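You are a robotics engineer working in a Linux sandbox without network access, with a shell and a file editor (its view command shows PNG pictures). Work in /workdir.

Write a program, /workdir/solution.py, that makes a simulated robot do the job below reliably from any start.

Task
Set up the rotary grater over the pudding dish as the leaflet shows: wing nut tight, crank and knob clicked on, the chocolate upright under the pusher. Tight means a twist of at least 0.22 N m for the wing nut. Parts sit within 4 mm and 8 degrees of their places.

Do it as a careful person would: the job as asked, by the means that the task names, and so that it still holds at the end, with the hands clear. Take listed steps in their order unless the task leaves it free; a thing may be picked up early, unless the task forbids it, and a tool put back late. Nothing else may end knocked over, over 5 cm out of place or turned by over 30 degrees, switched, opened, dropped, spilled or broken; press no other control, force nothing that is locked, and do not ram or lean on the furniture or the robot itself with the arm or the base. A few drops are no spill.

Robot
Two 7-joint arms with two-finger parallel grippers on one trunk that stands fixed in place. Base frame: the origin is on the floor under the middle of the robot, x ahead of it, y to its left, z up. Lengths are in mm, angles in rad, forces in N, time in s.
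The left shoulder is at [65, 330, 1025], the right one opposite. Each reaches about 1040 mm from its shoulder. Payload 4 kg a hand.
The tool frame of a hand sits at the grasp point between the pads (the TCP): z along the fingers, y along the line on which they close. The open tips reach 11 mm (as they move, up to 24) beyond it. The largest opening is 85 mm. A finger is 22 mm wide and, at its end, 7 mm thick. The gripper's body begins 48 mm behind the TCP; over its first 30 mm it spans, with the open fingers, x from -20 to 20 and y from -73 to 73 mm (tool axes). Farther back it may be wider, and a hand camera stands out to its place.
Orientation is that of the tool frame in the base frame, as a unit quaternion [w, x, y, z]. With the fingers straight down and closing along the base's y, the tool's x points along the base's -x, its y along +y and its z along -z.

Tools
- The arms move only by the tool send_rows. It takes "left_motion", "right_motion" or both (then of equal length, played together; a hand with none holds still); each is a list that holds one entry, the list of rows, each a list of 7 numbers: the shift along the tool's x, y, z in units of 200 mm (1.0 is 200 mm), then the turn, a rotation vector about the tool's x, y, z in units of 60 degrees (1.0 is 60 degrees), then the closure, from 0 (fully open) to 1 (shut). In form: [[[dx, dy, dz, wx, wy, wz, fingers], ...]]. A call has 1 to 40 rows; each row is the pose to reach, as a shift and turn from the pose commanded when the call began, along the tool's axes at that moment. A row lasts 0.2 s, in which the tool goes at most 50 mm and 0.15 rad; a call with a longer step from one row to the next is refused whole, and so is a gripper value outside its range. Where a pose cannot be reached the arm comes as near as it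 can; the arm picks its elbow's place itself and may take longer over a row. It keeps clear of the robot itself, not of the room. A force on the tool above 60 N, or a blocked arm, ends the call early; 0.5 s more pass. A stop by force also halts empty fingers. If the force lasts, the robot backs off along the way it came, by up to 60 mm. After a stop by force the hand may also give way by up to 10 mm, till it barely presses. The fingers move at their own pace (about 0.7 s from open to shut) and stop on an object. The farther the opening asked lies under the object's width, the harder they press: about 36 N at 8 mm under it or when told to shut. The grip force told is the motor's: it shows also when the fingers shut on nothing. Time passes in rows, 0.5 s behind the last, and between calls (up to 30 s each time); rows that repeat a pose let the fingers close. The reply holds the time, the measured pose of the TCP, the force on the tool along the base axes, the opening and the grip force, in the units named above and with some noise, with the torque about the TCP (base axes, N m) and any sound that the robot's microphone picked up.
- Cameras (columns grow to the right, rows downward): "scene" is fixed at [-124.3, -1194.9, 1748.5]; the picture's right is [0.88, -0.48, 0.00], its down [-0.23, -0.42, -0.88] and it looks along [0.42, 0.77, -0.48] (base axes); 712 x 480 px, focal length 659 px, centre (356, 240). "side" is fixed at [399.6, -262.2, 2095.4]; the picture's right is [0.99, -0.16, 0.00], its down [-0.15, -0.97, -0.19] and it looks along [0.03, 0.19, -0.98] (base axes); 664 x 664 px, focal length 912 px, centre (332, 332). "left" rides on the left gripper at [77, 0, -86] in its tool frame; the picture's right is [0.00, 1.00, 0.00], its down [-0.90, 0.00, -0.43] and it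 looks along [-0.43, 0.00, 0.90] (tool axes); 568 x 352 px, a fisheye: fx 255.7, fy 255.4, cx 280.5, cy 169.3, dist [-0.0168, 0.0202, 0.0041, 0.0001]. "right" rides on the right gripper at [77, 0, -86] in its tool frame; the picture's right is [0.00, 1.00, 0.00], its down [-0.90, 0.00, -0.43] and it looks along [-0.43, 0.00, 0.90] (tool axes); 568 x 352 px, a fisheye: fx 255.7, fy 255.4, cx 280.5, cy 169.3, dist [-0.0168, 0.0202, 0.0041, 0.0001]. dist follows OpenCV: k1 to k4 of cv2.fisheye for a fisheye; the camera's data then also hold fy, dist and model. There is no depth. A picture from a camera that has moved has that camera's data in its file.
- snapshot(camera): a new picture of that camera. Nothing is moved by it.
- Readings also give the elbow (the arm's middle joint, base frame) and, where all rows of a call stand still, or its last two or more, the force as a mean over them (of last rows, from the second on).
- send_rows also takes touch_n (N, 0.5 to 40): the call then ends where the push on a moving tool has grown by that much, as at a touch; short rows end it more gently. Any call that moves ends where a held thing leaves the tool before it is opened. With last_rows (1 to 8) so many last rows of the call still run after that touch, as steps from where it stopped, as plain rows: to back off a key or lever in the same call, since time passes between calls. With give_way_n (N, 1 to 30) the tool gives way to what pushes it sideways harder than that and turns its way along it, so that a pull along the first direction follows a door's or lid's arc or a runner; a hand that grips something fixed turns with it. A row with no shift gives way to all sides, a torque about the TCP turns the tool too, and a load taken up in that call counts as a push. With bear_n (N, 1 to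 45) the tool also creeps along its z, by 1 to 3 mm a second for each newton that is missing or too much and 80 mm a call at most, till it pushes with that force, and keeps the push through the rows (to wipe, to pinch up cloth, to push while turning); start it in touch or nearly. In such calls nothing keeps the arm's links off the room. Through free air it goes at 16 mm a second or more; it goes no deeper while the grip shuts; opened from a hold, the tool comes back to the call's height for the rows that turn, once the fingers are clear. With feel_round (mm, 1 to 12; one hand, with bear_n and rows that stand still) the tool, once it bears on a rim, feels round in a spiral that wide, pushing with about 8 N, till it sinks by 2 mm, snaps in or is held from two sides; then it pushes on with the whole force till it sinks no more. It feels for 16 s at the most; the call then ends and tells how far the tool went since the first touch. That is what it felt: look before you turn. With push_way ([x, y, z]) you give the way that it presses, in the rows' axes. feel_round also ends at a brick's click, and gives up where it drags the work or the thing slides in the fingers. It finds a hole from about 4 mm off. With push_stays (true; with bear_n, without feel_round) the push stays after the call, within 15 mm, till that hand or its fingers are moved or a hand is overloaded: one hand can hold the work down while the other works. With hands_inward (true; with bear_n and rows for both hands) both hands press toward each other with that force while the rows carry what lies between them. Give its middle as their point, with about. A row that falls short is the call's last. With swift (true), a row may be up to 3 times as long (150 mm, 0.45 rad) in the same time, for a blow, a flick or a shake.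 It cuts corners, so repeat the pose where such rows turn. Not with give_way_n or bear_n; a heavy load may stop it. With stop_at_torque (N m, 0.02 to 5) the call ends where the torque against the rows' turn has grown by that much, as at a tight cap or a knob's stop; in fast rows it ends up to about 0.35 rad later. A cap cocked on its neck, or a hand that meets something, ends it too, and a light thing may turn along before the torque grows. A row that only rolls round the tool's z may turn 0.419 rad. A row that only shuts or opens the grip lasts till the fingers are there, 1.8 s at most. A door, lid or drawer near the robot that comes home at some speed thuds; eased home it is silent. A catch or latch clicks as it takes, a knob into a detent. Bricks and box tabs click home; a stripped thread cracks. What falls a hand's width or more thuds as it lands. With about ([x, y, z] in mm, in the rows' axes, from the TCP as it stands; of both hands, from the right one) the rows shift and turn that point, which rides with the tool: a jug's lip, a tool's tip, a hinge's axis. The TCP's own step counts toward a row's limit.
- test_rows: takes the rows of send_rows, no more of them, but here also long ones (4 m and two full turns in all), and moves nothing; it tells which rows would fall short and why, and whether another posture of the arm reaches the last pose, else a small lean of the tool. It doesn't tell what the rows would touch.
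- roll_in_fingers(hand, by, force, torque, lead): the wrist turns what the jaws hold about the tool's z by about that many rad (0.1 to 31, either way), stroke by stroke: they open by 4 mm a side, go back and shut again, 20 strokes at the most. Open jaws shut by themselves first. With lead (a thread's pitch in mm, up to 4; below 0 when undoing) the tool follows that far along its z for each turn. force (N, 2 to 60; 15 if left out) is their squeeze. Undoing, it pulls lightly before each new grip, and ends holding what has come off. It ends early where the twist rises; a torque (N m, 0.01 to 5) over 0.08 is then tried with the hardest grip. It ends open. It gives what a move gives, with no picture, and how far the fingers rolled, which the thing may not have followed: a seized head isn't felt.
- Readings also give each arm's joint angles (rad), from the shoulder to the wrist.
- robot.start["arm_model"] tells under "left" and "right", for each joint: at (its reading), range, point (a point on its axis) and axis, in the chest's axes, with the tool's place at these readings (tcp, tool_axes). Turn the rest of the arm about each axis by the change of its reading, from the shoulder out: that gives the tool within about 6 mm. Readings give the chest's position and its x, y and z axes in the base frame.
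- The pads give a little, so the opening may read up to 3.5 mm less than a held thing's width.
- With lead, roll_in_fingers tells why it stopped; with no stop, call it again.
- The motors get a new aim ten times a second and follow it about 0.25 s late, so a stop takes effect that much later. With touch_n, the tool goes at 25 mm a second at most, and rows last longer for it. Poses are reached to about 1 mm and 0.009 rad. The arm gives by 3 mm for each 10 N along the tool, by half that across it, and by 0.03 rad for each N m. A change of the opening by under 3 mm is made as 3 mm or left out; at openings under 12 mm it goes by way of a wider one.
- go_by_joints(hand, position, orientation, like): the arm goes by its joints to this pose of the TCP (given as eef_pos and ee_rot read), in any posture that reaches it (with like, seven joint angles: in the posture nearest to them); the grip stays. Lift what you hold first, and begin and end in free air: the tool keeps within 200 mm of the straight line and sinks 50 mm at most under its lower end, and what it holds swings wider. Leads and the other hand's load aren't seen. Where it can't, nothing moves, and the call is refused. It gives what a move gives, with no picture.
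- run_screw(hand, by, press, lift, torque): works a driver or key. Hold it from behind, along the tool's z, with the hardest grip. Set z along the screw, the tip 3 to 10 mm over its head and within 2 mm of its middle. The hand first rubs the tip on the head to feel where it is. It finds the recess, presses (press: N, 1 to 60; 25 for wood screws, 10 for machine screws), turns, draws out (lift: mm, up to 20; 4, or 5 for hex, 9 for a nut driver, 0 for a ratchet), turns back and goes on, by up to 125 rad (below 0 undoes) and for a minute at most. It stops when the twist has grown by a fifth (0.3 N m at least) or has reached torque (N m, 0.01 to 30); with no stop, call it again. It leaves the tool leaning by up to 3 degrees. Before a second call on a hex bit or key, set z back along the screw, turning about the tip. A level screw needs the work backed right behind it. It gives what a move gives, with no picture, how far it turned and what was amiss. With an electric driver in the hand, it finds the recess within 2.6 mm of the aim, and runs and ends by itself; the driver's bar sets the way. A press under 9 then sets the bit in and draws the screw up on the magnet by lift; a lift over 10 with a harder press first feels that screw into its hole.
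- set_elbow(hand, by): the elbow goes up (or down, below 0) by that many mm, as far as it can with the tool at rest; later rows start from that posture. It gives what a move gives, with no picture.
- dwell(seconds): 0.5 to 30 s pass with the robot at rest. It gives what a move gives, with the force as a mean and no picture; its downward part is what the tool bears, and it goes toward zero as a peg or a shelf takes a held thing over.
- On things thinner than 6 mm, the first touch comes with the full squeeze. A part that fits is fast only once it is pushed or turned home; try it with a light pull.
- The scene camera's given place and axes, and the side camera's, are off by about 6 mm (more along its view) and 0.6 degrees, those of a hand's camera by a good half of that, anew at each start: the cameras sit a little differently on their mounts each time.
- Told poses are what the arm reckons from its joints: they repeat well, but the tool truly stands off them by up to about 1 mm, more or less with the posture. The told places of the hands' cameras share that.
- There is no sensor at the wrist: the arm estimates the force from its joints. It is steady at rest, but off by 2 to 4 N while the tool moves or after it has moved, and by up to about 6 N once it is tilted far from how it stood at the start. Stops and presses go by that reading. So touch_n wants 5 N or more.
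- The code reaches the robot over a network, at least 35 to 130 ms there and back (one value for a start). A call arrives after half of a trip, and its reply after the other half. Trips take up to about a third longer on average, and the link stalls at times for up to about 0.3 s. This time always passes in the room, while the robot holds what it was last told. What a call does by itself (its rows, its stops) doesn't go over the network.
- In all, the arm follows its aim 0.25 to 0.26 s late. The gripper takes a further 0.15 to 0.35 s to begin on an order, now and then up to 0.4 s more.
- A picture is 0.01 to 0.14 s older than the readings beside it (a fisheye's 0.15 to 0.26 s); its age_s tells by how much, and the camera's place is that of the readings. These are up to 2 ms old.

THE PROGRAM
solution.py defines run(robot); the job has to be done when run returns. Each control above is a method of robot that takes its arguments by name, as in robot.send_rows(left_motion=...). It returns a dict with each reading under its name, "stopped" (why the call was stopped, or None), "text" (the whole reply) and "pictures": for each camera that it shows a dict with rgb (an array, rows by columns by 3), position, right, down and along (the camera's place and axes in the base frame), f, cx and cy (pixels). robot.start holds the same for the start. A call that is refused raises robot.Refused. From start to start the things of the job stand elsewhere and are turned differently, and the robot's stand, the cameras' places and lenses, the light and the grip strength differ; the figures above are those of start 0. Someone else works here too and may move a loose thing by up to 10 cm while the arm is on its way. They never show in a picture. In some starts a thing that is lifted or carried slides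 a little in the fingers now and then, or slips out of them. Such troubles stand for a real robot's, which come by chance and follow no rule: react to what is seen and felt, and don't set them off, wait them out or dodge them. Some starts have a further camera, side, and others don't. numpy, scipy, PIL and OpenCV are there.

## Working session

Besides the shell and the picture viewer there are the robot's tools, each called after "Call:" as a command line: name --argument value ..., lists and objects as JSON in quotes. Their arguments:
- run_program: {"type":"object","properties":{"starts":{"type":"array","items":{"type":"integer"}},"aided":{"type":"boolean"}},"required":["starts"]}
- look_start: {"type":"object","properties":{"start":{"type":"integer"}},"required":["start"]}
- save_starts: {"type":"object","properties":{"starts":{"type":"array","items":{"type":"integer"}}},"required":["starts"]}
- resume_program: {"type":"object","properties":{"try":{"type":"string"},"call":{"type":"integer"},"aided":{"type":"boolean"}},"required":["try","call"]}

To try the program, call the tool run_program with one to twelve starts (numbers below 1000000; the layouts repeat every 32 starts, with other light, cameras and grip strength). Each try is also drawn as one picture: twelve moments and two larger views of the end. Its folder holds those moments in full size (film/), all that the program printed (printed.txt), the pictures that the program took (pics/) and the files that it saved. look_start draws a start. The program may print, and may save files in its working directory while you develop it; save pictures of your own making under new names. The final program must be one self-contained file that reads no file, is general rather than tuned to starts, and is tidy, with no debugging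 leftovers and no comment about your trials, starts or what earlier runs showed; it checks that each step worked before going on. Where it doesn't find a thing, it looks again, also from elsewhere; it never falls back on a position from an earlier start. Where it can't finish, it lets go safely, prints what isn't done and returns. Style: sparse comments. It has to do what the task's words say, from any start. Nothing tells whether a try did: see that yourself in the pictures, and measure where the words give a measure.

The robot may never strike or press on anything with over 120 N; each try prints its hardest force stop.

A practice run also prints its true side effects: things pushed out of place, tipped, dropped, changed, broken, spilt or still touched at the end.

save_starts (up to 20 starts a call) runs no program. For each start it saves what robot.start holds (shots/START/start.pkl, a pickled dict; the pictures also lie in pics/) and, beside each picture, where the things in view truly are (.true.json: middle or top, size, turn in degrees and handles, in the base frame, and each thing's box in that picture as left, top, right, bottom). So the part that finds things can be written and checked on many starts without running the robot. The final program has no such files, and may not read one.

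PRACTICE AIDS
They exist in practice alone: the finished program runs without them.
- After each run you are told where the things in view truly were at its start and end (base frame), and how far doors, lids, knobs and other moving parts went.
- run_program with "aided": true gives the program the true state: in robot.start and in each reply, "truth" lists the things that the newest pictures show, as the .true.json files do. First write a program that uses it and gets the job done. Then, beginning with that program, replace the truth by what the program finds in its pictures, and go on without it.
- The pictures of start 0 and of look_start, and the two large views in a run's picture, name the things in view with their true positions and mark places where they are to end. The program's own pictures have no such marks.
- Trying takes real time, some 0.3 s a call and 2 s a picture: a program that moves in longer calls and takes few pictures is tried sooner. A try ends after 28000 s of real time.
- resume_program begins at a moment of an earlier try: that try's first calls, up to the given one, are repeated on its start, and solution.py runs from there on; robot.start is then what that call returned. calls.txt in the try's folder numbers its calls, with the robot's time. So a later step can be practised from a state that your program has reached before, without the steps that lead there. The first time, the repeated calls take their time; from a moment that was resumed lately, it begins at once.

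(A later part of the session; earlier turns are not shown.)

View /workdir/v/a.png

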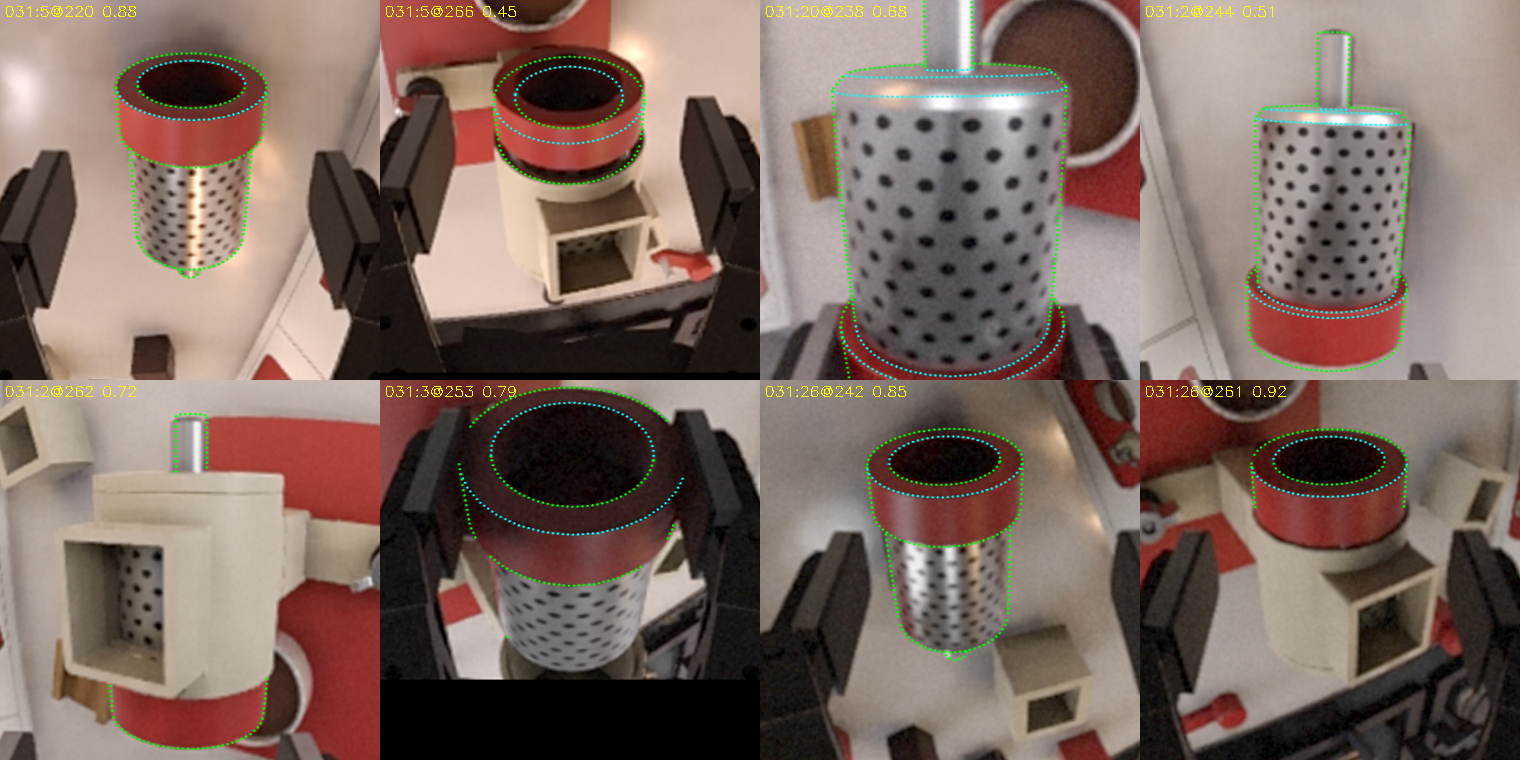

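```bash
cd /workdir; wc -l src/*; cat mk.sh; cat tr.sh; nproc; free -g
```

```text
  149 src/a_geom.py
  104 src/b_view.py
  156 src/c_parts.py
  236 src/d_see.py
   80 src/e_kin.py
  184 src/f_room.py
   84 src/g_arm.py
  238 src/h_plan.py
  118 src/i_cell.py
  134 src/j_watch.py
  100 src/k_handle.py
  325 src/l_job.py
 1908 total
#!/bin/sh
# mk.sh [final | RUNDIR CALL]
cd /workdir
if [ "$1" = final ]; then cat src/[a-z]_*.py > solution.py; exit; fi
cat src/[a-z]_*.py dev_tail.py > solution.py
if [ -n "$1" ]; then echo "RESUME = ('$1', $2)" >> solution.py; fi
#!/bin/bash
# tr.sh RUN START [FROM TO] : without range, no call lines
f=/workdir/runs/$(printf %03d $1)_start$2/trace.txt
if [ -z "$3" ]; then grep -v '^\[[0-9]* [0-9]*s\] *\. ' $f; else awk -v a=$3 -v b=$4 '{n=substr($1,2)+0} n>=a && n<=b' $f; fi | sed -E 's/^\[([0-9]+) [0-9]+s\] +/\1 /; s/ +/ /g; s/\[ /[/g; s/ \]/]/g; s/; the commanded pose[^|]*//; s/the force on the tool changed by as much as was asked/TOUCH/; s/\(right hand\)|\(left hand\)//g' | cut -c1-${W:-190}
2
               total        used        free      shared  buff/cache   available
Mem:               3           0           3           0           0           3
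Swap:              0           0           0
```

```bash
cd /workdir; cat src/a_geom.py src/b_view.py src/c_parts.py
```

```text
from collections import namedtuple
from functools import cache, cached_property
from itertools import product

import numpy as np
import cv2
from scipy import ndimage
from scipy.spatial import ConvexHull, cKDTree
from scipy.spatial.distance import cdist
from scipy.spatial.transform import Rotation

EX, EY, EZ = np.eye(3)


# ---------------------------------------------------------------- poses

def vec(*v):
    return np.array(v, float)


def unit(v):
    return v / (np.linalg.norm(v, axis=-1, keepdims=True) + 1e-12)


def rot(v):
    return cv2.Rodrigues(np.asarray(v, float))[0]


def rotvec(R):
    return Rotation.from_matrix(R[:3, :3]).as_rotvec()


def pose(p=(0, 0, 0), R=None):
    T = np.eye(4)
    T[:3, 3] = p
    if R is not None:
        T[:3, :3] = R
    return T


def shift(x=0, y=0, z=0):
    return pose((x, y, z))


def turn(axis, degrees):
    return pose(R=rot(axis * np.radians(degrees)))


def inv(T):
    return pose(-T[:3, :3].T @ T[:3, 3], T[:3, :3].T)


def apply(T, P):
    return np.asarray(P, float) @ T[:3, :3].T + T[:3, 3]


def moved(T, d):
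    return pose(T[:3, 3] + d, T[:3, :3])


def heading(v):
    return np.degrees(np.arctan2(v[1], v[0]))


def angle(a, b):
    return np.degrees(np.arccos(np.clip(unit(a) @ unit(b), -1, 1)))


def wrap(degrees, period=360):
    return (degrees + period / 2) % period - period / 2


def gap(A, B):
    """Distance (mm) and turn (degrees) between two poses."""
    return np.linalg.norm(A[:3, 3] - B[:3, 3]), np.degrees(np.linalg.norm(rotvec(inv(A) @ B)))


# ---------------------------------------------------------------- meshes

class Mesh:
    """Triangles, and the edges that a picture may show, each with the normals of its two faces."""

    def __init__(self, tris, edges, normals):
        self.tris, self.edges, self.normals = tris, edges, normals

    def __add__(self, other):
        return Mesh(*(np.concatenate([getattr(self, k), getattr(other, k)]) for k in ("tris", "edges", "normals")))

    def at(self, T):
        return Mesh(apply(T, self.tris), apply(T, self.edges), self.normals @ T[:3, :3].T)


def circle(r, n=24):
    a = np.arange(n) * 2 * np.pi / n
    return r * np.c_[np.cos(a), np.sin(a)]


def rect(w, d, r=0):
    corners = np.array([[1, 1], [-1, 1], [-1, -1], [1, -1]]) * vec(w / 2 - r, d / 2 - r)
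    if not r:
        return corners
    arcs = circle(r, 20)
    return np.array([c + arcs[(5 * i + k) % 20] for i, c in enumerate(corners) for k in range(6)])


def loft(*levels):
    """Solid through (outline, z) levels that run up its outside and down its inside."""
    rings = [np.c_[o, np.full(len(o), z)] for o, z in levels]
    V = np.array([0 * rings[0] + rings[0].mean(0), *rings, 0 * rings[-1] + rings[-1].mean(0)])
    a, b = V[:-1], V[1:]
    a2, b2 = np.roll(a, -1, 1), np.roll(b, -1, 1)
    N = unit(np.cross(b2 - a, b - a2))
    tris = np.concatenate([np.stack([a, a2, b2], 2)[1:].reshape(-1, 3, 3),
                           np.stack([a, b2, b], 2)[:-1].reshape(-1, 3, 3)])
    edges = np.concatenate([np.stack([b[:-1], b2[:-1]], 2), np.stack([a, b], 2)[1:-1]]).reshape(-1, 2, 3)
    normals = np.concatenate([np.stack([N[:-1], N[1:]], 2), np.stack([np.roll(N, 1, 1), N], 2)[1:-1]]).reshape(-1, 2, 3)
    real = (normals[:, 0] * normals[:, 1]).sum(1) < 0.9999
    return Mesh(tris, edges[real], normals[real])


def lathe(*profile, n=24):
    return loft(*((circle(r, n), z) for r, z in profile))


def box(w, d, z0, z1, r=0):
    return loft((rect(w, d, r), z0), (rect(w, d, r), z1))


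def rim(r, z, n=24):
    """The edge of a hole in a face that looks along z."""
    P = np.c_[circle(r, n), np.full(n, z)]
    Q = np.roll(P, -1, 0)
    inward = -unit((P + Q) * vec(1, 1, 0))
    return Mesh(np.zeros((0, 3, 3)), np.stack([P, Q], 1), np.stack([0 * P + EZ, 0.5 * inward + 0.87 * EZ * 0.9], 1))


def hidden(P, tris, eye, slack=0.7):
    """Which points lie behind the triangles, seen from the eye."""
    t = tris - eye
    n = np.cross(t[:, 1] - t[:, 0], t[:, 2] - t[:, 0])
    h = (n * t[:, 0]).sum(1)
    t, n, h = t[h < -1e-6], n[h < -1e-6], h[h < -1e-6]
    D = (P - eye).astype(np.float32)
    far = np.linalg.norm(D, axis=1, keepdims=True)
    D = D / far
    inside = np.ones((len(P), len(t)), bool)
    for k in range(3):
        inside &= D @ unit(np.cross(t[:, k], t[:, (k + 1) % 3])).T.astype(np.float32) < 0
    return (inside & ((D * (far - slack)) @ n.T.astype(np.float32) < h)).any(1)


# ---------------------------------------------------------------- pictures

class View:
    """A picture with its camera; `mount` corrects the told camera pose, `screen` is the hand before it."""

    def __init__(self, pic, mount=None, screen=None):
        self.pic, self.screen = pic, screen
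        R = np.c_[pic["right"], pic["down"], pic["along"]]
        self.told = pose(pic["position"], Rotation.from_matrix(R).as_matrix())
        self.mount = np.eye(4) if mount is None else mount
        self.rgb = pic["rgb"].astype(np.float32)
        r, g, b = self.rgb.transpose(2, 0, 1)
        light = cv2.GaussianBlur((r + g + b) / 3, (0, 0), 0.6)
        tint = [cv2.GaussianBlur(c, (0, 0), 0.8) for c in (1.2 * (r - g), 2.0 * (g - b))]
        self.channels = np.dstack([light, *tint]) * (100 / np.percentile(light[light > 8], 75))

    @property
    def T(self):
        return self.told @ self.mount

    def pixels(self, C):
        """Picture coordinates of points in the camera's frame."""
        p = self.pic
        x, y, z = np.moveaxis(C, -1, 0)
        if p.get("model") == "fisheye":
            r = np.hypot(x, y) + 1e-9
            t = np.arctan2(r, z)
            k, t2 = p["dist"], t * t
            scale = t * (1 + t2 * (k[0] + t2 * (k[1] + t2 * (k[2] + t2 * k[3])))) / r
        else:
            scale = 1 / np.maximum(z, 1e-3)
        return np.stack([p["cx"] + p["f"] * x * scale, p["cy"] + p.get("fy", p["f"]) * y * scale], -1)

    def project(self, P):
        return self.pixels(apply(inv(self.T), P))

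    def shows(self, uv, margin=4):
        h, w = self.rgb.shape[:2]
        u, v = uv[..., 0], uv[..., 1]
        ok = (u > margin) & (u < w - 1 - margin) & (v > margin) & (v < h - 1 - margin)
        if self.pic.get("model") == "fisheye":
            ok &= np.hypot(u - self.pic["cx"], v - self.pic["cy"]) < 0.47 * w - margin
        return ok

    @cached_property
    def behind_hand(self):
        mask = np.zeros(self.rgb.shape[:2], np.uint8)
        for corners in self.project(self.screen):
            cv2.fillConvexPoly(mask, corners.round().astype(np.int32), 1)
        return cv2.dilate(mask, np.ones((9, 9), np.uint8))

    def sees(self, uv):
        """Which places of the picture show what lies beyond the hand."""
        return self.shows(uv) & (self.sample(self.behind_hand, uv) == 0)

    def sample(self, image, uv):
        uv = uv.astype(np.float32)
        return cv2.remap(image, uv[..., 0], uv[..., 1], cv2.INTER_LINEAR, borderMode=cv2.BORDER_REPLICATE)

    def edge_points(self, mesh, T, screens=(), step=2.5):
        """Visible edge points of the mesh at T: edge index, place along it, picture normal, is it an outline."""
        M = inv(self.T) @ T
        eye = inv(M)[:3, 3]
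        sight = unit(eye - mesh.edges.mean(1))
        facing = (mesh.normals * sight[:, None]).sum(2)
        outline = (facing[:, 0] > 0) != (facing[:, 1] > 0)
        crease = (facing.min(1) > 0) & ((mesh.normals[:, 0] * mesh.normals[:, 1]).sum(1) < 0.8)
        idx = np.flatnonzero(outline | crease)
        ends = self.pixels(apply(M, mesh.edges[idx]))
        total = np.r_[0, np.cumsum(np.minimum(np.linalg.norm(ends[:, 1] - ends[:, 0], axis=1), 600))]
        at = np.arange(step / 2, total[-1], step)
        k = np.searchsorted(total, at) - 1
        idx, s = idx[k], ((at - total[k]) / np.diff(total)[k])[:, None]
        a, b = mesh.edges[idx, 0], mesh.edges[idx, 1]
        P = a + s * (b - a)
        uv = self.pixels(apply(M, P))
        way = unit(self.pixels(apply(M, P + 0.2 * unit(b - a))) - uv)
        normal = np.c_[way[:, 1], -way[:, 0]]
        out = unit(mesh.normals[idx].sum(1))
        normal *= np.sign(((self.pixels(apply(M, P + 0.2 * out)) - uv) * normal).sum(1) + 1e-12)[:, None]
        keep = self.shows(uv)
        if keep.any():
            keep &= ~hidden(P + 0.15 * out, mesh.tris, eye)
        for tris in screens:
            if keep.any():
                keep &= ~hidden(apply(T, P), tris, self.T[:3, 3])
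        return idx[keep], s[keep], normal[keep], outline[idx[keep]]

    def find_edges(self, uv, normal, reach, span):
        """Offset along each normal of the likeliest edge, looking `span` pixels to both sides, and its strength."""
        steps = np.arange(-reach - 1, reach + 1.01, 0.5)
        line = uv[:, None] + steps[None, :, None] * normal[:, None]
        side = (np.c_[-normal[:, 1], normal[:, 0]] * span[:, None])[:, None]
        profile = sum(self.sample(self.channels, line + k * side) for k in np.linspace(-1, 1, 5)) / 5
        slope = np.linalg.norm(profile[:, 2:] - profile[:, :-2], axis=2)
        mid = slope[:, 1:-1]
        peak = (mid >= slope[:, :-2]) & (mid >= slope[:, 2:])
        best = (peak * mid / (mid + 8) * np.exp(-0.5 * (steps[2:-2] / (0.7 * reach)) ** 2)).argmax(1)
        i = np.arange(len(uv))
        a, b, c = slope[i, best], slope[i, best + 1], slope[i, best + 2]
        fine = np.clip(0.5 * (a - c) / np.minimum(a - 2 * b + c, -1e-6), -0.5, 0.5)
        return steps[2:-2][best] + 0.5 * fine, b * peak[i, best]


# ---------------------------------------------------------------- the parts (mm; each goes into its place along its -z)

COUNTER = 900
PLATE = 18
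POST, STUD, RECESS = shift(29.7, 16, PLATE), shift(29.7, -42.2, PLATE), shift(-37.2, 15.3, PLATE)
AXLE = shift(z=89.7) @ turn(EY, 90)
DOWN = turn(EY, 180)


def base_mesh():
    stud = lathe((2.9, -1), (2.9, 22.6), (2, 24.6), n=12)
    return (box(180, 124, 1.8, PLATE, 14) + box(22, 22, -1, 35).at(POST) + stud.at(STUD) + rim(24.8, 0, 32).at(RECESS))


def housing_mesh():
    barrel = lathe((24, 27), (24, -28), (28, -28), (28, 32.7), (6.1, 32.7), (6.1, 27), n=32).at(AXLE)
    outer, inner = rect(42.2, 37.2), rect(33.8, 28.8)
    neck = loft((outer, 108), (outer, 126), (rect(39.8, 34.8), 130), (inner, 130), (inner, 113))
    tab = box(27, 60, 0, 6.6).at(shift(y=-41.7)) + rim(3.7, 6.6, 12).at(shift(y=-58.2))
    return box(32, 32, 0, 63.5) + barrel + neck + tab


def nut_mesh():
    outline = np.array([[7.4, 4], [15, 6], [17, 8], [17, 16.7], [15, 18.7], [11, 18.7], [9, 16.7], [7.4, 11.3]])
    wing = loft((outline, -1.7), (outline, 1.7)).at(turn(EX, 90))
    return lathe((3.1, 0), (8, 0), (8, 11.3), (3.1, 11.3), (3.1, 0), n=16) + wing + wing.at(turn(EZ, 180))


def crank_mesh():
    hub = lathe((12.5, 0), (12.5, 17.3), (11, 18.8))
    return hub + box(60, 15.2, 0, 7, 6).at(shift(30)) + lathe((4, 6), (4, 30), n=12).at(shift(52))


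def hopper_mesh():
    outer, inner = rect(47.3, 42.3), rect(33.5, 28.5)
    return loft((inner, 12), (outer * 0.84, 12), (outer * 0.84, 0), (outer, 0), (outer, 40), (inner, 40), (inner, 12))


MESH = {
    "base": base_mesh(),
    "housing": housing_mesh(),
    "washer": lathe((3.45, 0), (10.8, 0), (10.8, 7.8), (3.45, 7.8), (3.45, 0)),
    "nut": nut_mesh(),
    "dish": lathe((24, 0), (24, 10), (28.7, 22), (28.7, 37), (26.8, 37), (26.8, 30.5)),
    "drum": lathe((4.5, 0), (4.5, 22.5), (21.5, 22.5), (23, 24), (23, 78), (26.3, 78), (26.3, 96), (21, 96), (21, 78)),
    "rest": box(48, 48, 0, 13),
    "crank": crank_mesh(),
    "knob": lathe((4.6, 12), (4.6, 0), (10.3, 0), (10.3, 24), (12.3, 30), (12.3, 33), (10, 35)),
    "hopper": hopper_mesh(),
    "chocolate": box(22.2, 22.2, 0, 30),
    "pusher": box(31.2, 26.6, 0, 36) + lathe((7, 35), (7, 42.7), (12.6, 42.7), (12.6, 53), (9.2, 56)),
}


def surface_points(mesh, spacing=4):
    points = []
    for a, b, c in mesh.tris:
        n = int(max(np.linalg.norm(b - a), np.linalg.norm(c - a)) / spacing * 1.5) + 1
        i, j = np.triu_indices(n + 1)
        points.append(a + np.outer(i, b - a) / n + np.outer(n - j, c - a) / n)
    points = np.concatenate(points)
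    return points[np.unique(np.round(points / spacing), axis=0, return_index=True)[1]]


CLOUD = {name: surface_points(mesh) for name, mesh in MESH.items()}
CENTRE = {name: P.mean(0) * ((1, 1, 1) if name in ("housing", "crank") else EZ) for name, P in CLOUD.items()}
CENTRE["washer"], CENTRE["chocolate"] = 3.9 * EZ, 15 * EZ
RADIUS = {name: np.linalg.norm(P - CENTRE[name], axis=1).max() for name, P in CLOUD.items()}


def spins(n):
    return [turn(EZ, 360 * k / n) for k in range(n)]


SPINS = {name: spins(n) for name, n in dict(housing=1, washer=24, nut=2, dish=24, drum=24, crank=1, knob=24,
                                            hopper=2, chocolate=4, pusher=2).items()}
ALIKE = SPINS | {name: SPINS[name] + [T @ shift(z=height) @ DOWN for T in SPINS[name]]
                 for name, height in (("washer", 7.8), ("chocolate", 30))}


@cache
def rests(name):
    """The poses in which a part can lie on a flat top, with its centre above the origin; the usual one first."""
    faces = ConvexHull(MESH[name].tris.reshape(-1, 3)).equations
    heights = -(faces[:, :3] @ CENTRE[name] + faces[:, 3])
    feet = CENTRE[name] + heights[:, None] * faces[:, :3]
    stable = (feet @ faces[:, :3].T + faces[:, 3]).max(1) < 0.1
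    found = [(EX, 29)] if name == "drum" else [(-EZ, CENTRE[name][2])]
    for down, height in zip(faces[stable, :3], heights[stable]) if name in ALIKE else ():
        if all(angle(down, S[:3, :3] @ d) > 14 or abs(height - h) > 2.5 for d, h in found for S in ALIKE[name]):
            found.append((down, height))
    return [shift(z=h) @ pose(R=Rotation.align_vectors([-EZ], [d])[0].as_matrix()) @ pose(-CENTRE[name]) for d, h in found]


def cloud(at):
    return np.concatenate([np.zeros((1, 3))] + [apply(T, CLOUD[name]) for name, T in at.items()])


# ---------------------------------------------------------------- the hand (tool frame)

EYE = shift(76.7, 0, -86) @ turn(EY, -25.5) @ turn(EZ, 90)


def tip_reach(opening):
    return 11 + 0.945 * (np.sqrt(57.1 ** 2 - (opening / 2 - 4.9) ** 2) - 43)


@cache
def hand_boxes(opening):
    """(low corner, high corner) of the boxes that enclose the hand, the fingers first."""
    tip, y = tip_reach(opening), opening / 2
    knuckle, knee = 62 + 0.15 * opening, 62 + 0.3 * opening
    side = [((-11, y, tip - 38), (11, y + 7.5, tip)),
            ((-16, y, tip - 52), (16, y + 31, tip - 38)),
            ((-20, y / 2, -50), (20, (y + 31 + knuckle) / 2, tip - 52)),
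            ((-20, 0, -knee - 8), (20, knuckle, -50))]
    mirrored = [((a[0], -b[1], a[2]), (b[0], -a[1], b[2])) for a, b in side]
    body = [((-20, -40, -100), (20, 40, -48)), ((-39, -25, -310), (39, 25, -100)), ((-25, -39, -310), (25, 39, -100)),
            ((-56, -17, -123), (-30, 17, -81)), ((60, -17, -118), (101, 17, -79)), ((38, -46, -163), (83, 46, -139))]
    return np.array([b for pair in zip(side, mirrored) for b in pair] + body, float)


def hand_screen(opening):
    """Triangles of what the hand hides from its own camera."""
    boxes = hand_boxes(opening)[:9] + np.array([[-1.2], [1.2]])
    return np.concatenate([box(*(b - a)[:2], a[2], b[2]).at(shift(*(a + b)[:2] / 2)).tris for a, b in boxes])


def finger_mesh():
    """The edges of the fully open fingers that the hand's camera shows best."""
    a, b, c, d = vec(11, 49.04, 7.06), vec(11, 44.16, 6.5), vec(11, 41.11, 6.88), vec(-11, 42.82, 10.46)
    e, f, g = vec(-11, 42.75, -29), vec(11, 44.11, -27.09), vec(11, 49.77, -27.17)
    spans = [(a, c, 0.12, 0.88)] * 4 + [(c, d, 0.12, 0.85), (f, g, 0.1, 0.9)] * 2 + [(d, e, 0.1, 0.6), (b, f, 0.05, 0.9), (a, g, 0.03, 0.25)]
    edges = np.array([[p + s0 * (q - p), p + s1 * (q - p)] for p, q, s0, s1 in spans])
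    edges = np.r_[edges, edges * vec(1, -1, 1)]
    return Mesh(np.zeros((0, 3, 3)), edges, np.tile([EX, -EX], (len(edges), 1, 1)))


def hand_clearance(T, opening, points):
    """Distance of the nearest point from the hand at T; the fingers may come 3 mm nearer than the rest."""
    P = apply(inv(T), points)
    P = P[(np.abs(P[:, 0] - 22) < 95) & (np.abs(P[:, 1]) < 100) & (P[:, 2] < 40)].astype(np.float32)
    if not len(P):
        return 15
    boxes = hand_boxes(opening).astype(np.float32)
    out = np.maximum(boxes[:, :1] - P, P - boxes[:, 1:])
    free = np.sqrt((np.maximum(out, 0) ** 2).sum(2).min(1))
    return min(15, np.where(free > 0, free + 3 * (np.arange(len(free)) < 2), -5).min())


@cache
def hand_corners(opening):
    boxes = hand_boxes(opening)
    return np.stack([boxes[:, k, range(3)] for k in np.ndindex(2, 2, 2)], 1)
```

```bash
cd /workdir; cat src/d_see.py src/e_kin.py
```

```text
# ---------------------------------------------------------------- fitting a part to pictures

ON_COUNTER = vec(15, 15, 0.4, 0.01, 0.01, 15)
FINE, WIDE = (3, 2, 1.5, 1.5), (8, 6, 4, 3, 2, 1.5, 1.5)
Match = namedtuple("Match", "pose share length")


def share(match):
    return match.share


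def nudge(d):
    """Pose of a small shift (mm) and turn (degrees)."""
    return pose(d[:3], rot(np.radians(d[3:6])))


def fit(views, mesh, T0, spread, frame=None, screens=None, reaches=WIDE, focus=np.inf):
    """Lay the mesh's edges on those in the pictures. `spread` says how far the pose may be off along the axes
    of `frame`; edges within `focus` mm of it count most. Gives the pose, the share of the edges that the
    pictures bear out, and the length of the outline in sight."""
    frame = pose(T0[:3, 3]) if frame is None else frame
    local, x = inv(frame) @ T0, np.zeros(6)

    def place(x):
        return frame @ nudge(x) @ local

    for reach in reaches:
        T, seen = place(x), []
        for i, view in enumerate(views):
            idx, s, normal, outline = view.edge_points(mesh, T, screens[i] if screens else ())
            if len(idx):
                P = mesh.edges[idx, 0] * (1 - s) + mesh.edges[idx, 1] * s
                uv = view.project(apply(T, P))
                to_end = np.linalg.norm(view.project(apply(T, mesh.edges[idx])) - uv[:, None], axis=2).min(1)
                offset, strength = view.find_edges(uv, normal, reach, np.clip(to_end, 1, 5))
                seen.append((view, P, normal, uv + offset[:, None] * normal, strength, outline))
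        if sum(s[5].sum() for s in seen) < 8:
            return Match(T0, 0, 0)

        def residual(x):
            T = place(x)
            return np.concatenate([((view.project(apply(T, P)) - goal) * normal).sum(1) for view, P, normal, goal, *_ in seen])

        strength, outline = (np.concatenate([s[k] for s in seen]) for k in (4, 5))
        r = residual(x)
        J = np.stack([(residual(x + 0.01 * e) - r) / 0.01 for e in np.eye(6)], 1)
        far = np.linalg.norm(apply(inv(frame) @ T, np.concatenate([s[1] for s in seen])), axis=1)
        trust = strength ** 2 / (strength ** 2 + 25) * np.where(outline, 1, 0.5) / (1 + (far / focus) ** 2)
        step = np.zeros(6)
        for _ in range(6):
            w = trust / (1 + ((r + J @ step) / (0.45 * reach)) ** 2) ** 2
            step = -np.linalg.solve(J.T @ (J * w[:, None]) + np.diag(2 / spread ** 2), J.T @ (w * r) + 2 * x / spread ** 2)
        x = x + step
    borne_out, weights = (np.abs(r + J @ step) < 1) & (strength > 2.5), np.where(outline, 1, 0.3)
    return Match(place(x), weights @ borne_out / (weights.sum() + 5), outline.sum())


def camera_mount(pictures):
    """How a hand's camera truly sits, from pictures of its open fingers; None if they don't show well."""
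    views, mesh = [View(pic) for pic in pictures], finger_mesh()
    for view in views:
        view.told = EYE
    best = Match(None, 0, 0)
    for x, y, z in [(0, 0, 0), *product((-3, 3), (0, -3, 3), (0, -6, 6))]:
        best = max(best, fit(views, mesh, shift(x, y, z), vec(5, 5, 5, 0.25, 0.25, 0.25)), key=share)
        if best.share > 0.9:
            break
    return inv(EYE) @ inv(best.pose) @ EYE if best.share > 0.75 else None


# ---------------------------------------------------------------- finding things

def plane(xs, ys, z):
    return np.stack([*np.meshgrid(xs, ys, indexing="ij"), np.full((len(xs), len(ys)), z)], -1)


def find_hob(views):
    """The front left corner of the dark hob in the light counter, or None."""
    P = plane(np.arange(100, 1000, 2), np.arange(-900, 500, 2), COUNTER + 2)
    X, Y, _ = plane(np.arange(-100, 101, 2), np.arange(-100, 101, 2), 0).transpose(2, 0, 1)
    hob = (X > 0) & (Y < 0)
    outside, inside = (X > -40) & ~hob & (np.maximum(-X, Y) < 30), hob & (np.minimum(X, -Y) < 30)
    pattern = (outside / outside.sum() - inside / inside.sum()).astype(np.float32)
    score = 0
    for view in views:
        uv = view.project(P)
        bright = np.clip((view.sample(view.channels, uv)[..., 0] - 55) / 25, -1, 1) * view.sees(uv)
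        score = score + np.maximum(cv2.filter2D(bright, -1, pattern) - 1, 0) ** 2
    return P.reshape(-1, 3)[score.argmax(), :2] if score.max() > 0.3 else None


@cache
def level_edges(name, k):
    """Points and directions of the level edges that a part in its k-th rest shows from above."""
    mesh, T, edges = MESH[name], rests(name)[k], []
    for S in spins(4):
        C = S @ turn(EX, 22) @ turn(EZ, 20) @ shift(z=1000) @ DOWN
        view = View(dict(rgb=np.full((300, 300, 3), 99), position=C[:3, 3], right=C[:3, 0], down=C[:3, 1], along=C[:3, 2],
                         f=1000, cx=150, cy=150))
        idx, s, _, _ = view.edge_points(mesh, T, step=1.5)
        a, b = apply(T, mesh.edges[idx, 0]), apply(T, mesh.edges[idx, 1])
        edges.append(np.c_[a + s * (b - a), unit(b - a)])
    edges = np.concatenate(edges)
    edges = np.random.default_rng(0).permutation(edges[np.abs(edges[:, 5]) < 0.4])[:130]
    return edges[:, :3], np.degrees(np.arctan2(edges[:, 4], edges[:, 3]))


class Scan:
    """For each place above the counter and each of eight directions: how well the views agree on a level edge there."""

    def __init__(self, views, low, high):
        self.xs, self.ys = np.arange(low[0], high[0], 2), np.arange(low[1], high[1], 2)
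        turns = np.exp(-2j * np.pi * np.arange(8) / 8).astype(np.complex64)[:, None, None]
        self.votes = []
        for z in range(0, 153, 4):
            P, total, count = plane(self.xs, self.ys, COUNTER + z).astype(np.float32), 0, 0.7
            for view in views:
                uv = view.project(P)
                seen, flat = view.sees(uv), view.sample(view.channels, uv)
                slope = cv2.Sobel(flat, -1, 0, 1) + 1j * cv2.Sobel(flat, -1, 1, 0)
                total = total - seen * (slope ** 2).sum(2) / ((np.abs(slope) ** 2).sum(2) + 600)
                count = count + seen
            self.votes.append(np.pad((100 * (turns * total).real / count).astype(np.int8), ((0, 0), (60, 60), (60, 60))))

    def guesses(self, name, k, height):
        """(score, pose) wherever the part might lie in its k-th rest on a top so high."""
        P, directions = level_edges(name, k)
        rest, (n, m), found = rests(name)[k], (len(self.xs), len(self.ys)), []
        period = 360 / (len(SPINS.get(name, "1")) if abs(rest[2, 2]) > 0.99 else 1)
        for yaw in np.arange(0, period, max(2, 170 / RADIUS[name])):
            A = shift(z=height) @ turn(EZ, yaw)
            cells = np.round(apply(A, P) / vec(2, 2, 4)).astype(int) + (60, 60, 0)
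            score = np.zeros((n, m), np.int16)
            for (i, j, z), way in zip(cells, np.round((directions + yaw) / 22.5).astype(int) % 8):
                score += self.votes[z][way, i:i + n, j:j + m]
            for _ in range(4):
                i, j = np.unravel_index(score.argmax(), score.shape)
                found.append((score[i, j] / len(P) / 100, shift(self.xs[i], self.ys[j], COUNTER) @ A @ rest))
                score[max(i - 6, 0):i + 7, max(j - 6, 0):j + 7] = 0
        return found


def centre(name, T):
    return apply(T, CENTRE[name])


def apart(name, A, B):
    """Distance (mm) and turn (degrees) between two poses of a part, its like sides aside."""
    return np.linalg.norm(centre(name, A) - centre(name, B)), min(gap(A @ S, B)[1] for S in ALIKE.get(name, [np.eye(4)]))


def resting(name, T):
    """The pose nearest to T in which the part rests on the counter."""
    down = -T[2, :3]
    options = [rest @ S for rest in rests(name)[name == "drum":] for S in ALIKE[name]]
    rest = min(options, key=lambda A: angle(-A[2, :3], down))
    R = rot(np.radians(angle(-rest[2, :3], down)) * unit(np.cross(T[:3, :3] @ -rest[2, :3], -EZ))) @ T[:3, :3]
    return pose(vec(*centre(name, T)[:2], COUNTER + centre(name, rest)[2]) - R @ CENTRE[name], R)


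def right_colour(views, name, T):
    samples = [np.zeros((0, 3))]
    for view in views:
        uv = view.project(apply(T, CLOUD[name][::3]))[None]
        seen = view.sees(uv)
        r, g, _ = view.sample(view.rgb, uv)[seen].T
        samples.append(np.c_[(r - g) / (r + g + 1), view.sample(view.channels, uv)[seen][:, :2]])
    samples = np.concatenate(samples)
    if not len(samples):
        return False
    red, light, _ = np.median(samples, 0)
    if name in ("base", "crank", "pusher"):
        return red > 0.2
    return red < 0.27 and (light < 68 if name in ("washer", "knob", "chocolate") else light > 35 or name == "dish")


def overlap(name, T, at):
    """Does the part at T stand where one of the others is?"""
    P = apply(T, CLOUD[name])
    for other, A in at.items():
        if other != name and np.linalg.norm(centre(name, T) - centre(other, A)) < RADIUS[name] + RADIUS[other]:
            if (cKDTree(apply(A, CLOUD[other])).query(P)[0] < 3.5).mean() > 0.45:
                return True
    return False


def screens(views, name, T, at):
    """For each view, the triangles of whatever may hide the part."""
    found = []
    for view in views:
        eye = view.T[:3, 3]
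        sight = centre(name, T) - eye
        found.append([view.screen])
        for other, A in at.items():
            d = centre(other, A) - eye
            along = np.clip(d @ sight / (sight @ sight), 0, 1)
            if other != name and np.linalg.norm(d - along * sight) < RADIUS[other] + along * RADIUS[name]:
                found[-1].append(apply(A, MESH[other].tris))
    return found


def refit(views, name, T, at, spread=ON_COUNTER, reaches=FINE):
    return fit(views, MESH[name], T, spread, pose(centre(name, T)), screens(views, name, T, at), reaches)


def polish(views, name, match, at, spread=ON_COUNTER):
    """The best of several fits that begin round the match."""
    middle = pose(centre(name, match.pose))
    for d in np.diag([2.5, 2.5, 0, 0, 0, 6])[[0, 1, 5]]:
        for sign in (1, -1):
            if match.share < 0.85:
                match = max(match, refit(views, name, middle @ nudge(sign * d) @ inv(middle) @ match.pose, at, spread), key=share)
    return match


def search(scan, views, name, at, usual):
    """The best match for a part among the things `at` their poses; unless `usual`, it may have toppled or lie on the base."""
    ways = [(k, 0) for k in range(len(rests(name)))]
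    if usual:
        ways = ways[:None if name == "knob" else 1]
    elif "base" in at:
        ways += [(k, PLATE) for k, _ in ways]
    guesses = sorted((g for way in ways for g in scan.guesses(name, *way)), key=lambda g: -g[0])
    tried, matches = [], [Match(None, 0, 0)]
    for score, T in guesses:
        if len(matches) > (4 if usual else 8) or score < 0.1:
            break
        if any(far < 7 and turned < 25 for far, turned in (apart(name, T, A) for A in tried)):
            continue
        tried.append(T)
        if right_colour(views, name, T) and not overlap(name, T, at):
            match = refit(views, name, T, at)
            matches += [match] * int(match.length > 1.5 * RADIUS[name])
    return polish(views, name, max(matches, key=share), at) if len(matches) > 1 else matches[0]


# ---------------------------------------------------------------- kinematics

def spin(axis, angles):
    return Rotation.from_rotvec(np.outer(angles, axis)).as_matrix()


def euler_zyz(R, sign):
    return np.c_[np.arctan2(sign * R[:, 1, 2], sign * R[:, 0, 2]), sign * np.arccos(np.clip(R[:, 2, 2], -1, 1)),
                 np.arctan2(sign * R[:, 2, 1], -sign * R[:, 2, 0])]


class Chain:
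    """An arm's joints, reckoned from its upright zero posture."""

    def __init__(self, model, chest):
        T, points, axes = np.eye(4), [], []
        for p, a, q in zip(model["point"], model["axis"], model["at"]):
            points.append(apply(T, p))
            axes.append(T[:3, :3] @ unit(vec(*a)))
            R = rot(-axes[-1] * q)
            T = pose(points[-1] - R @ points[-1], R) @ T
        self.points, self.axes = np.array(points) + chest, np.round(axes)
        self.tool = moved(T @ pose(model["tcp"], np.transpose(model["tool_axes"])), chest)
        self.tool[:3, :3] = np.round(self.tool[:3, :3])
        self.signs = self.axes.sum(1)
        self.limits = np.array(model["range"])
        self.shoulder = vec(*self.points[0, :2], self.points[1, 2])
        self.upper, self.fore, self.hand = np.diff([*self.points[1::2, 2], self.tool[2, 3]])

    def forward(self, Q):
        """Elbows, wrists and tool poses of the postures Q."""
        Q = np.atleast_2d(Q)
        R, t, joints = np.tile(np.eye(3), (len(Q), 1, 1)), np.zeros((len(Q), 3)), []
        for p, a, q in zip(self.points, self.axes, Q.T):
            joints.append(R @ p + t)
            R = R @ spin(a, q)
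            t = joints[-1] - R @ p
        T = np.tile(np.eye(4), (len(Q), 1, 1))
        T[:, :3, :3], T[:, :3, 3] = R @ self.tool[:3, :3], R @ self.tool[:3, 3] + t
        return joints[3], joints[5], T

    def inverse(self, T, swivels, signs=((1, 1), (-1, 1), (1, -1), (-1, -1))):
        """Postures that reach T with the elbow swung by these angles from straight up."""
        wrist = T[:3, 3] - self.hand * T[:3, 2]
        swivel = np.radians(np.tile(swivels, len(signs)))[:, None]
        s2, s6 = np.repeat(signs, len(swivels), 0).T
        aim = np.tile(wrist, (len(swivel), 1))
        for _ in range(3):
            d = np.linalg.norm(aim - self.shoulder, axis=1, keepdims=True)
            n = (aim - self.shoulder) / d
            up = unit(EZ - n * n[:, 2:])
            c = np.clip((d * d + self.upper ** 2 - self.fore ** 2) / (2 * d * self.upper), -0.9999, 0.9999)
            u = c * n + np.sqrt(1 - c * c) * (np.cos(swivel) * up + np.sin(swivel) * np.cross(n, up))
            f = unit(n * d - self.upper * u)
            y = unit(np.cross(u, f))
            last = np.stack([np.cross(y, f), y, f], 1) @ T[:3, :3] @ self.tool[:3, :3].T
            Q = np.c_[euler_zyz(np.stack([np.cross(y, u), y, u], 2), s2), np.arccos(np.clip((u * f).sum(1), -1, 1)),
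                      euler_zyz(last, s6)] * self.signs
            miss = wrist - self.forward(Q)[1]
            aim = aim + miss
        return Q[np.linalg.norm(miss, axis=1) < 6]

    def within_reach(self, T):
        return np.linalg.norm(T[..., :3, 3] - self.hand * T[..., :3, 2] - self.shoulder, axis=-1) < self.upper + self.fore - 8

    def slack(self, Q):
        """How far each posture stays from the joints' ends, rad."""
        return np.minimum(Q - self.limits[:, 0], self.limits[:, 1] - Q).min(-1)


def quaternion(T):
    x, y, z, w = Rotation.from_matrix(T[:3, :3]).as_quat()
    return [float(w), float(x), float(y), float(z)]


def read_pose(reply, side):
    w, x, y, z = reply[side + "_ee_rot"]
    return pose(reply[side + "_eef_pos"], Rotation.from_quat([x, y, z, w]).as_matrix())
```

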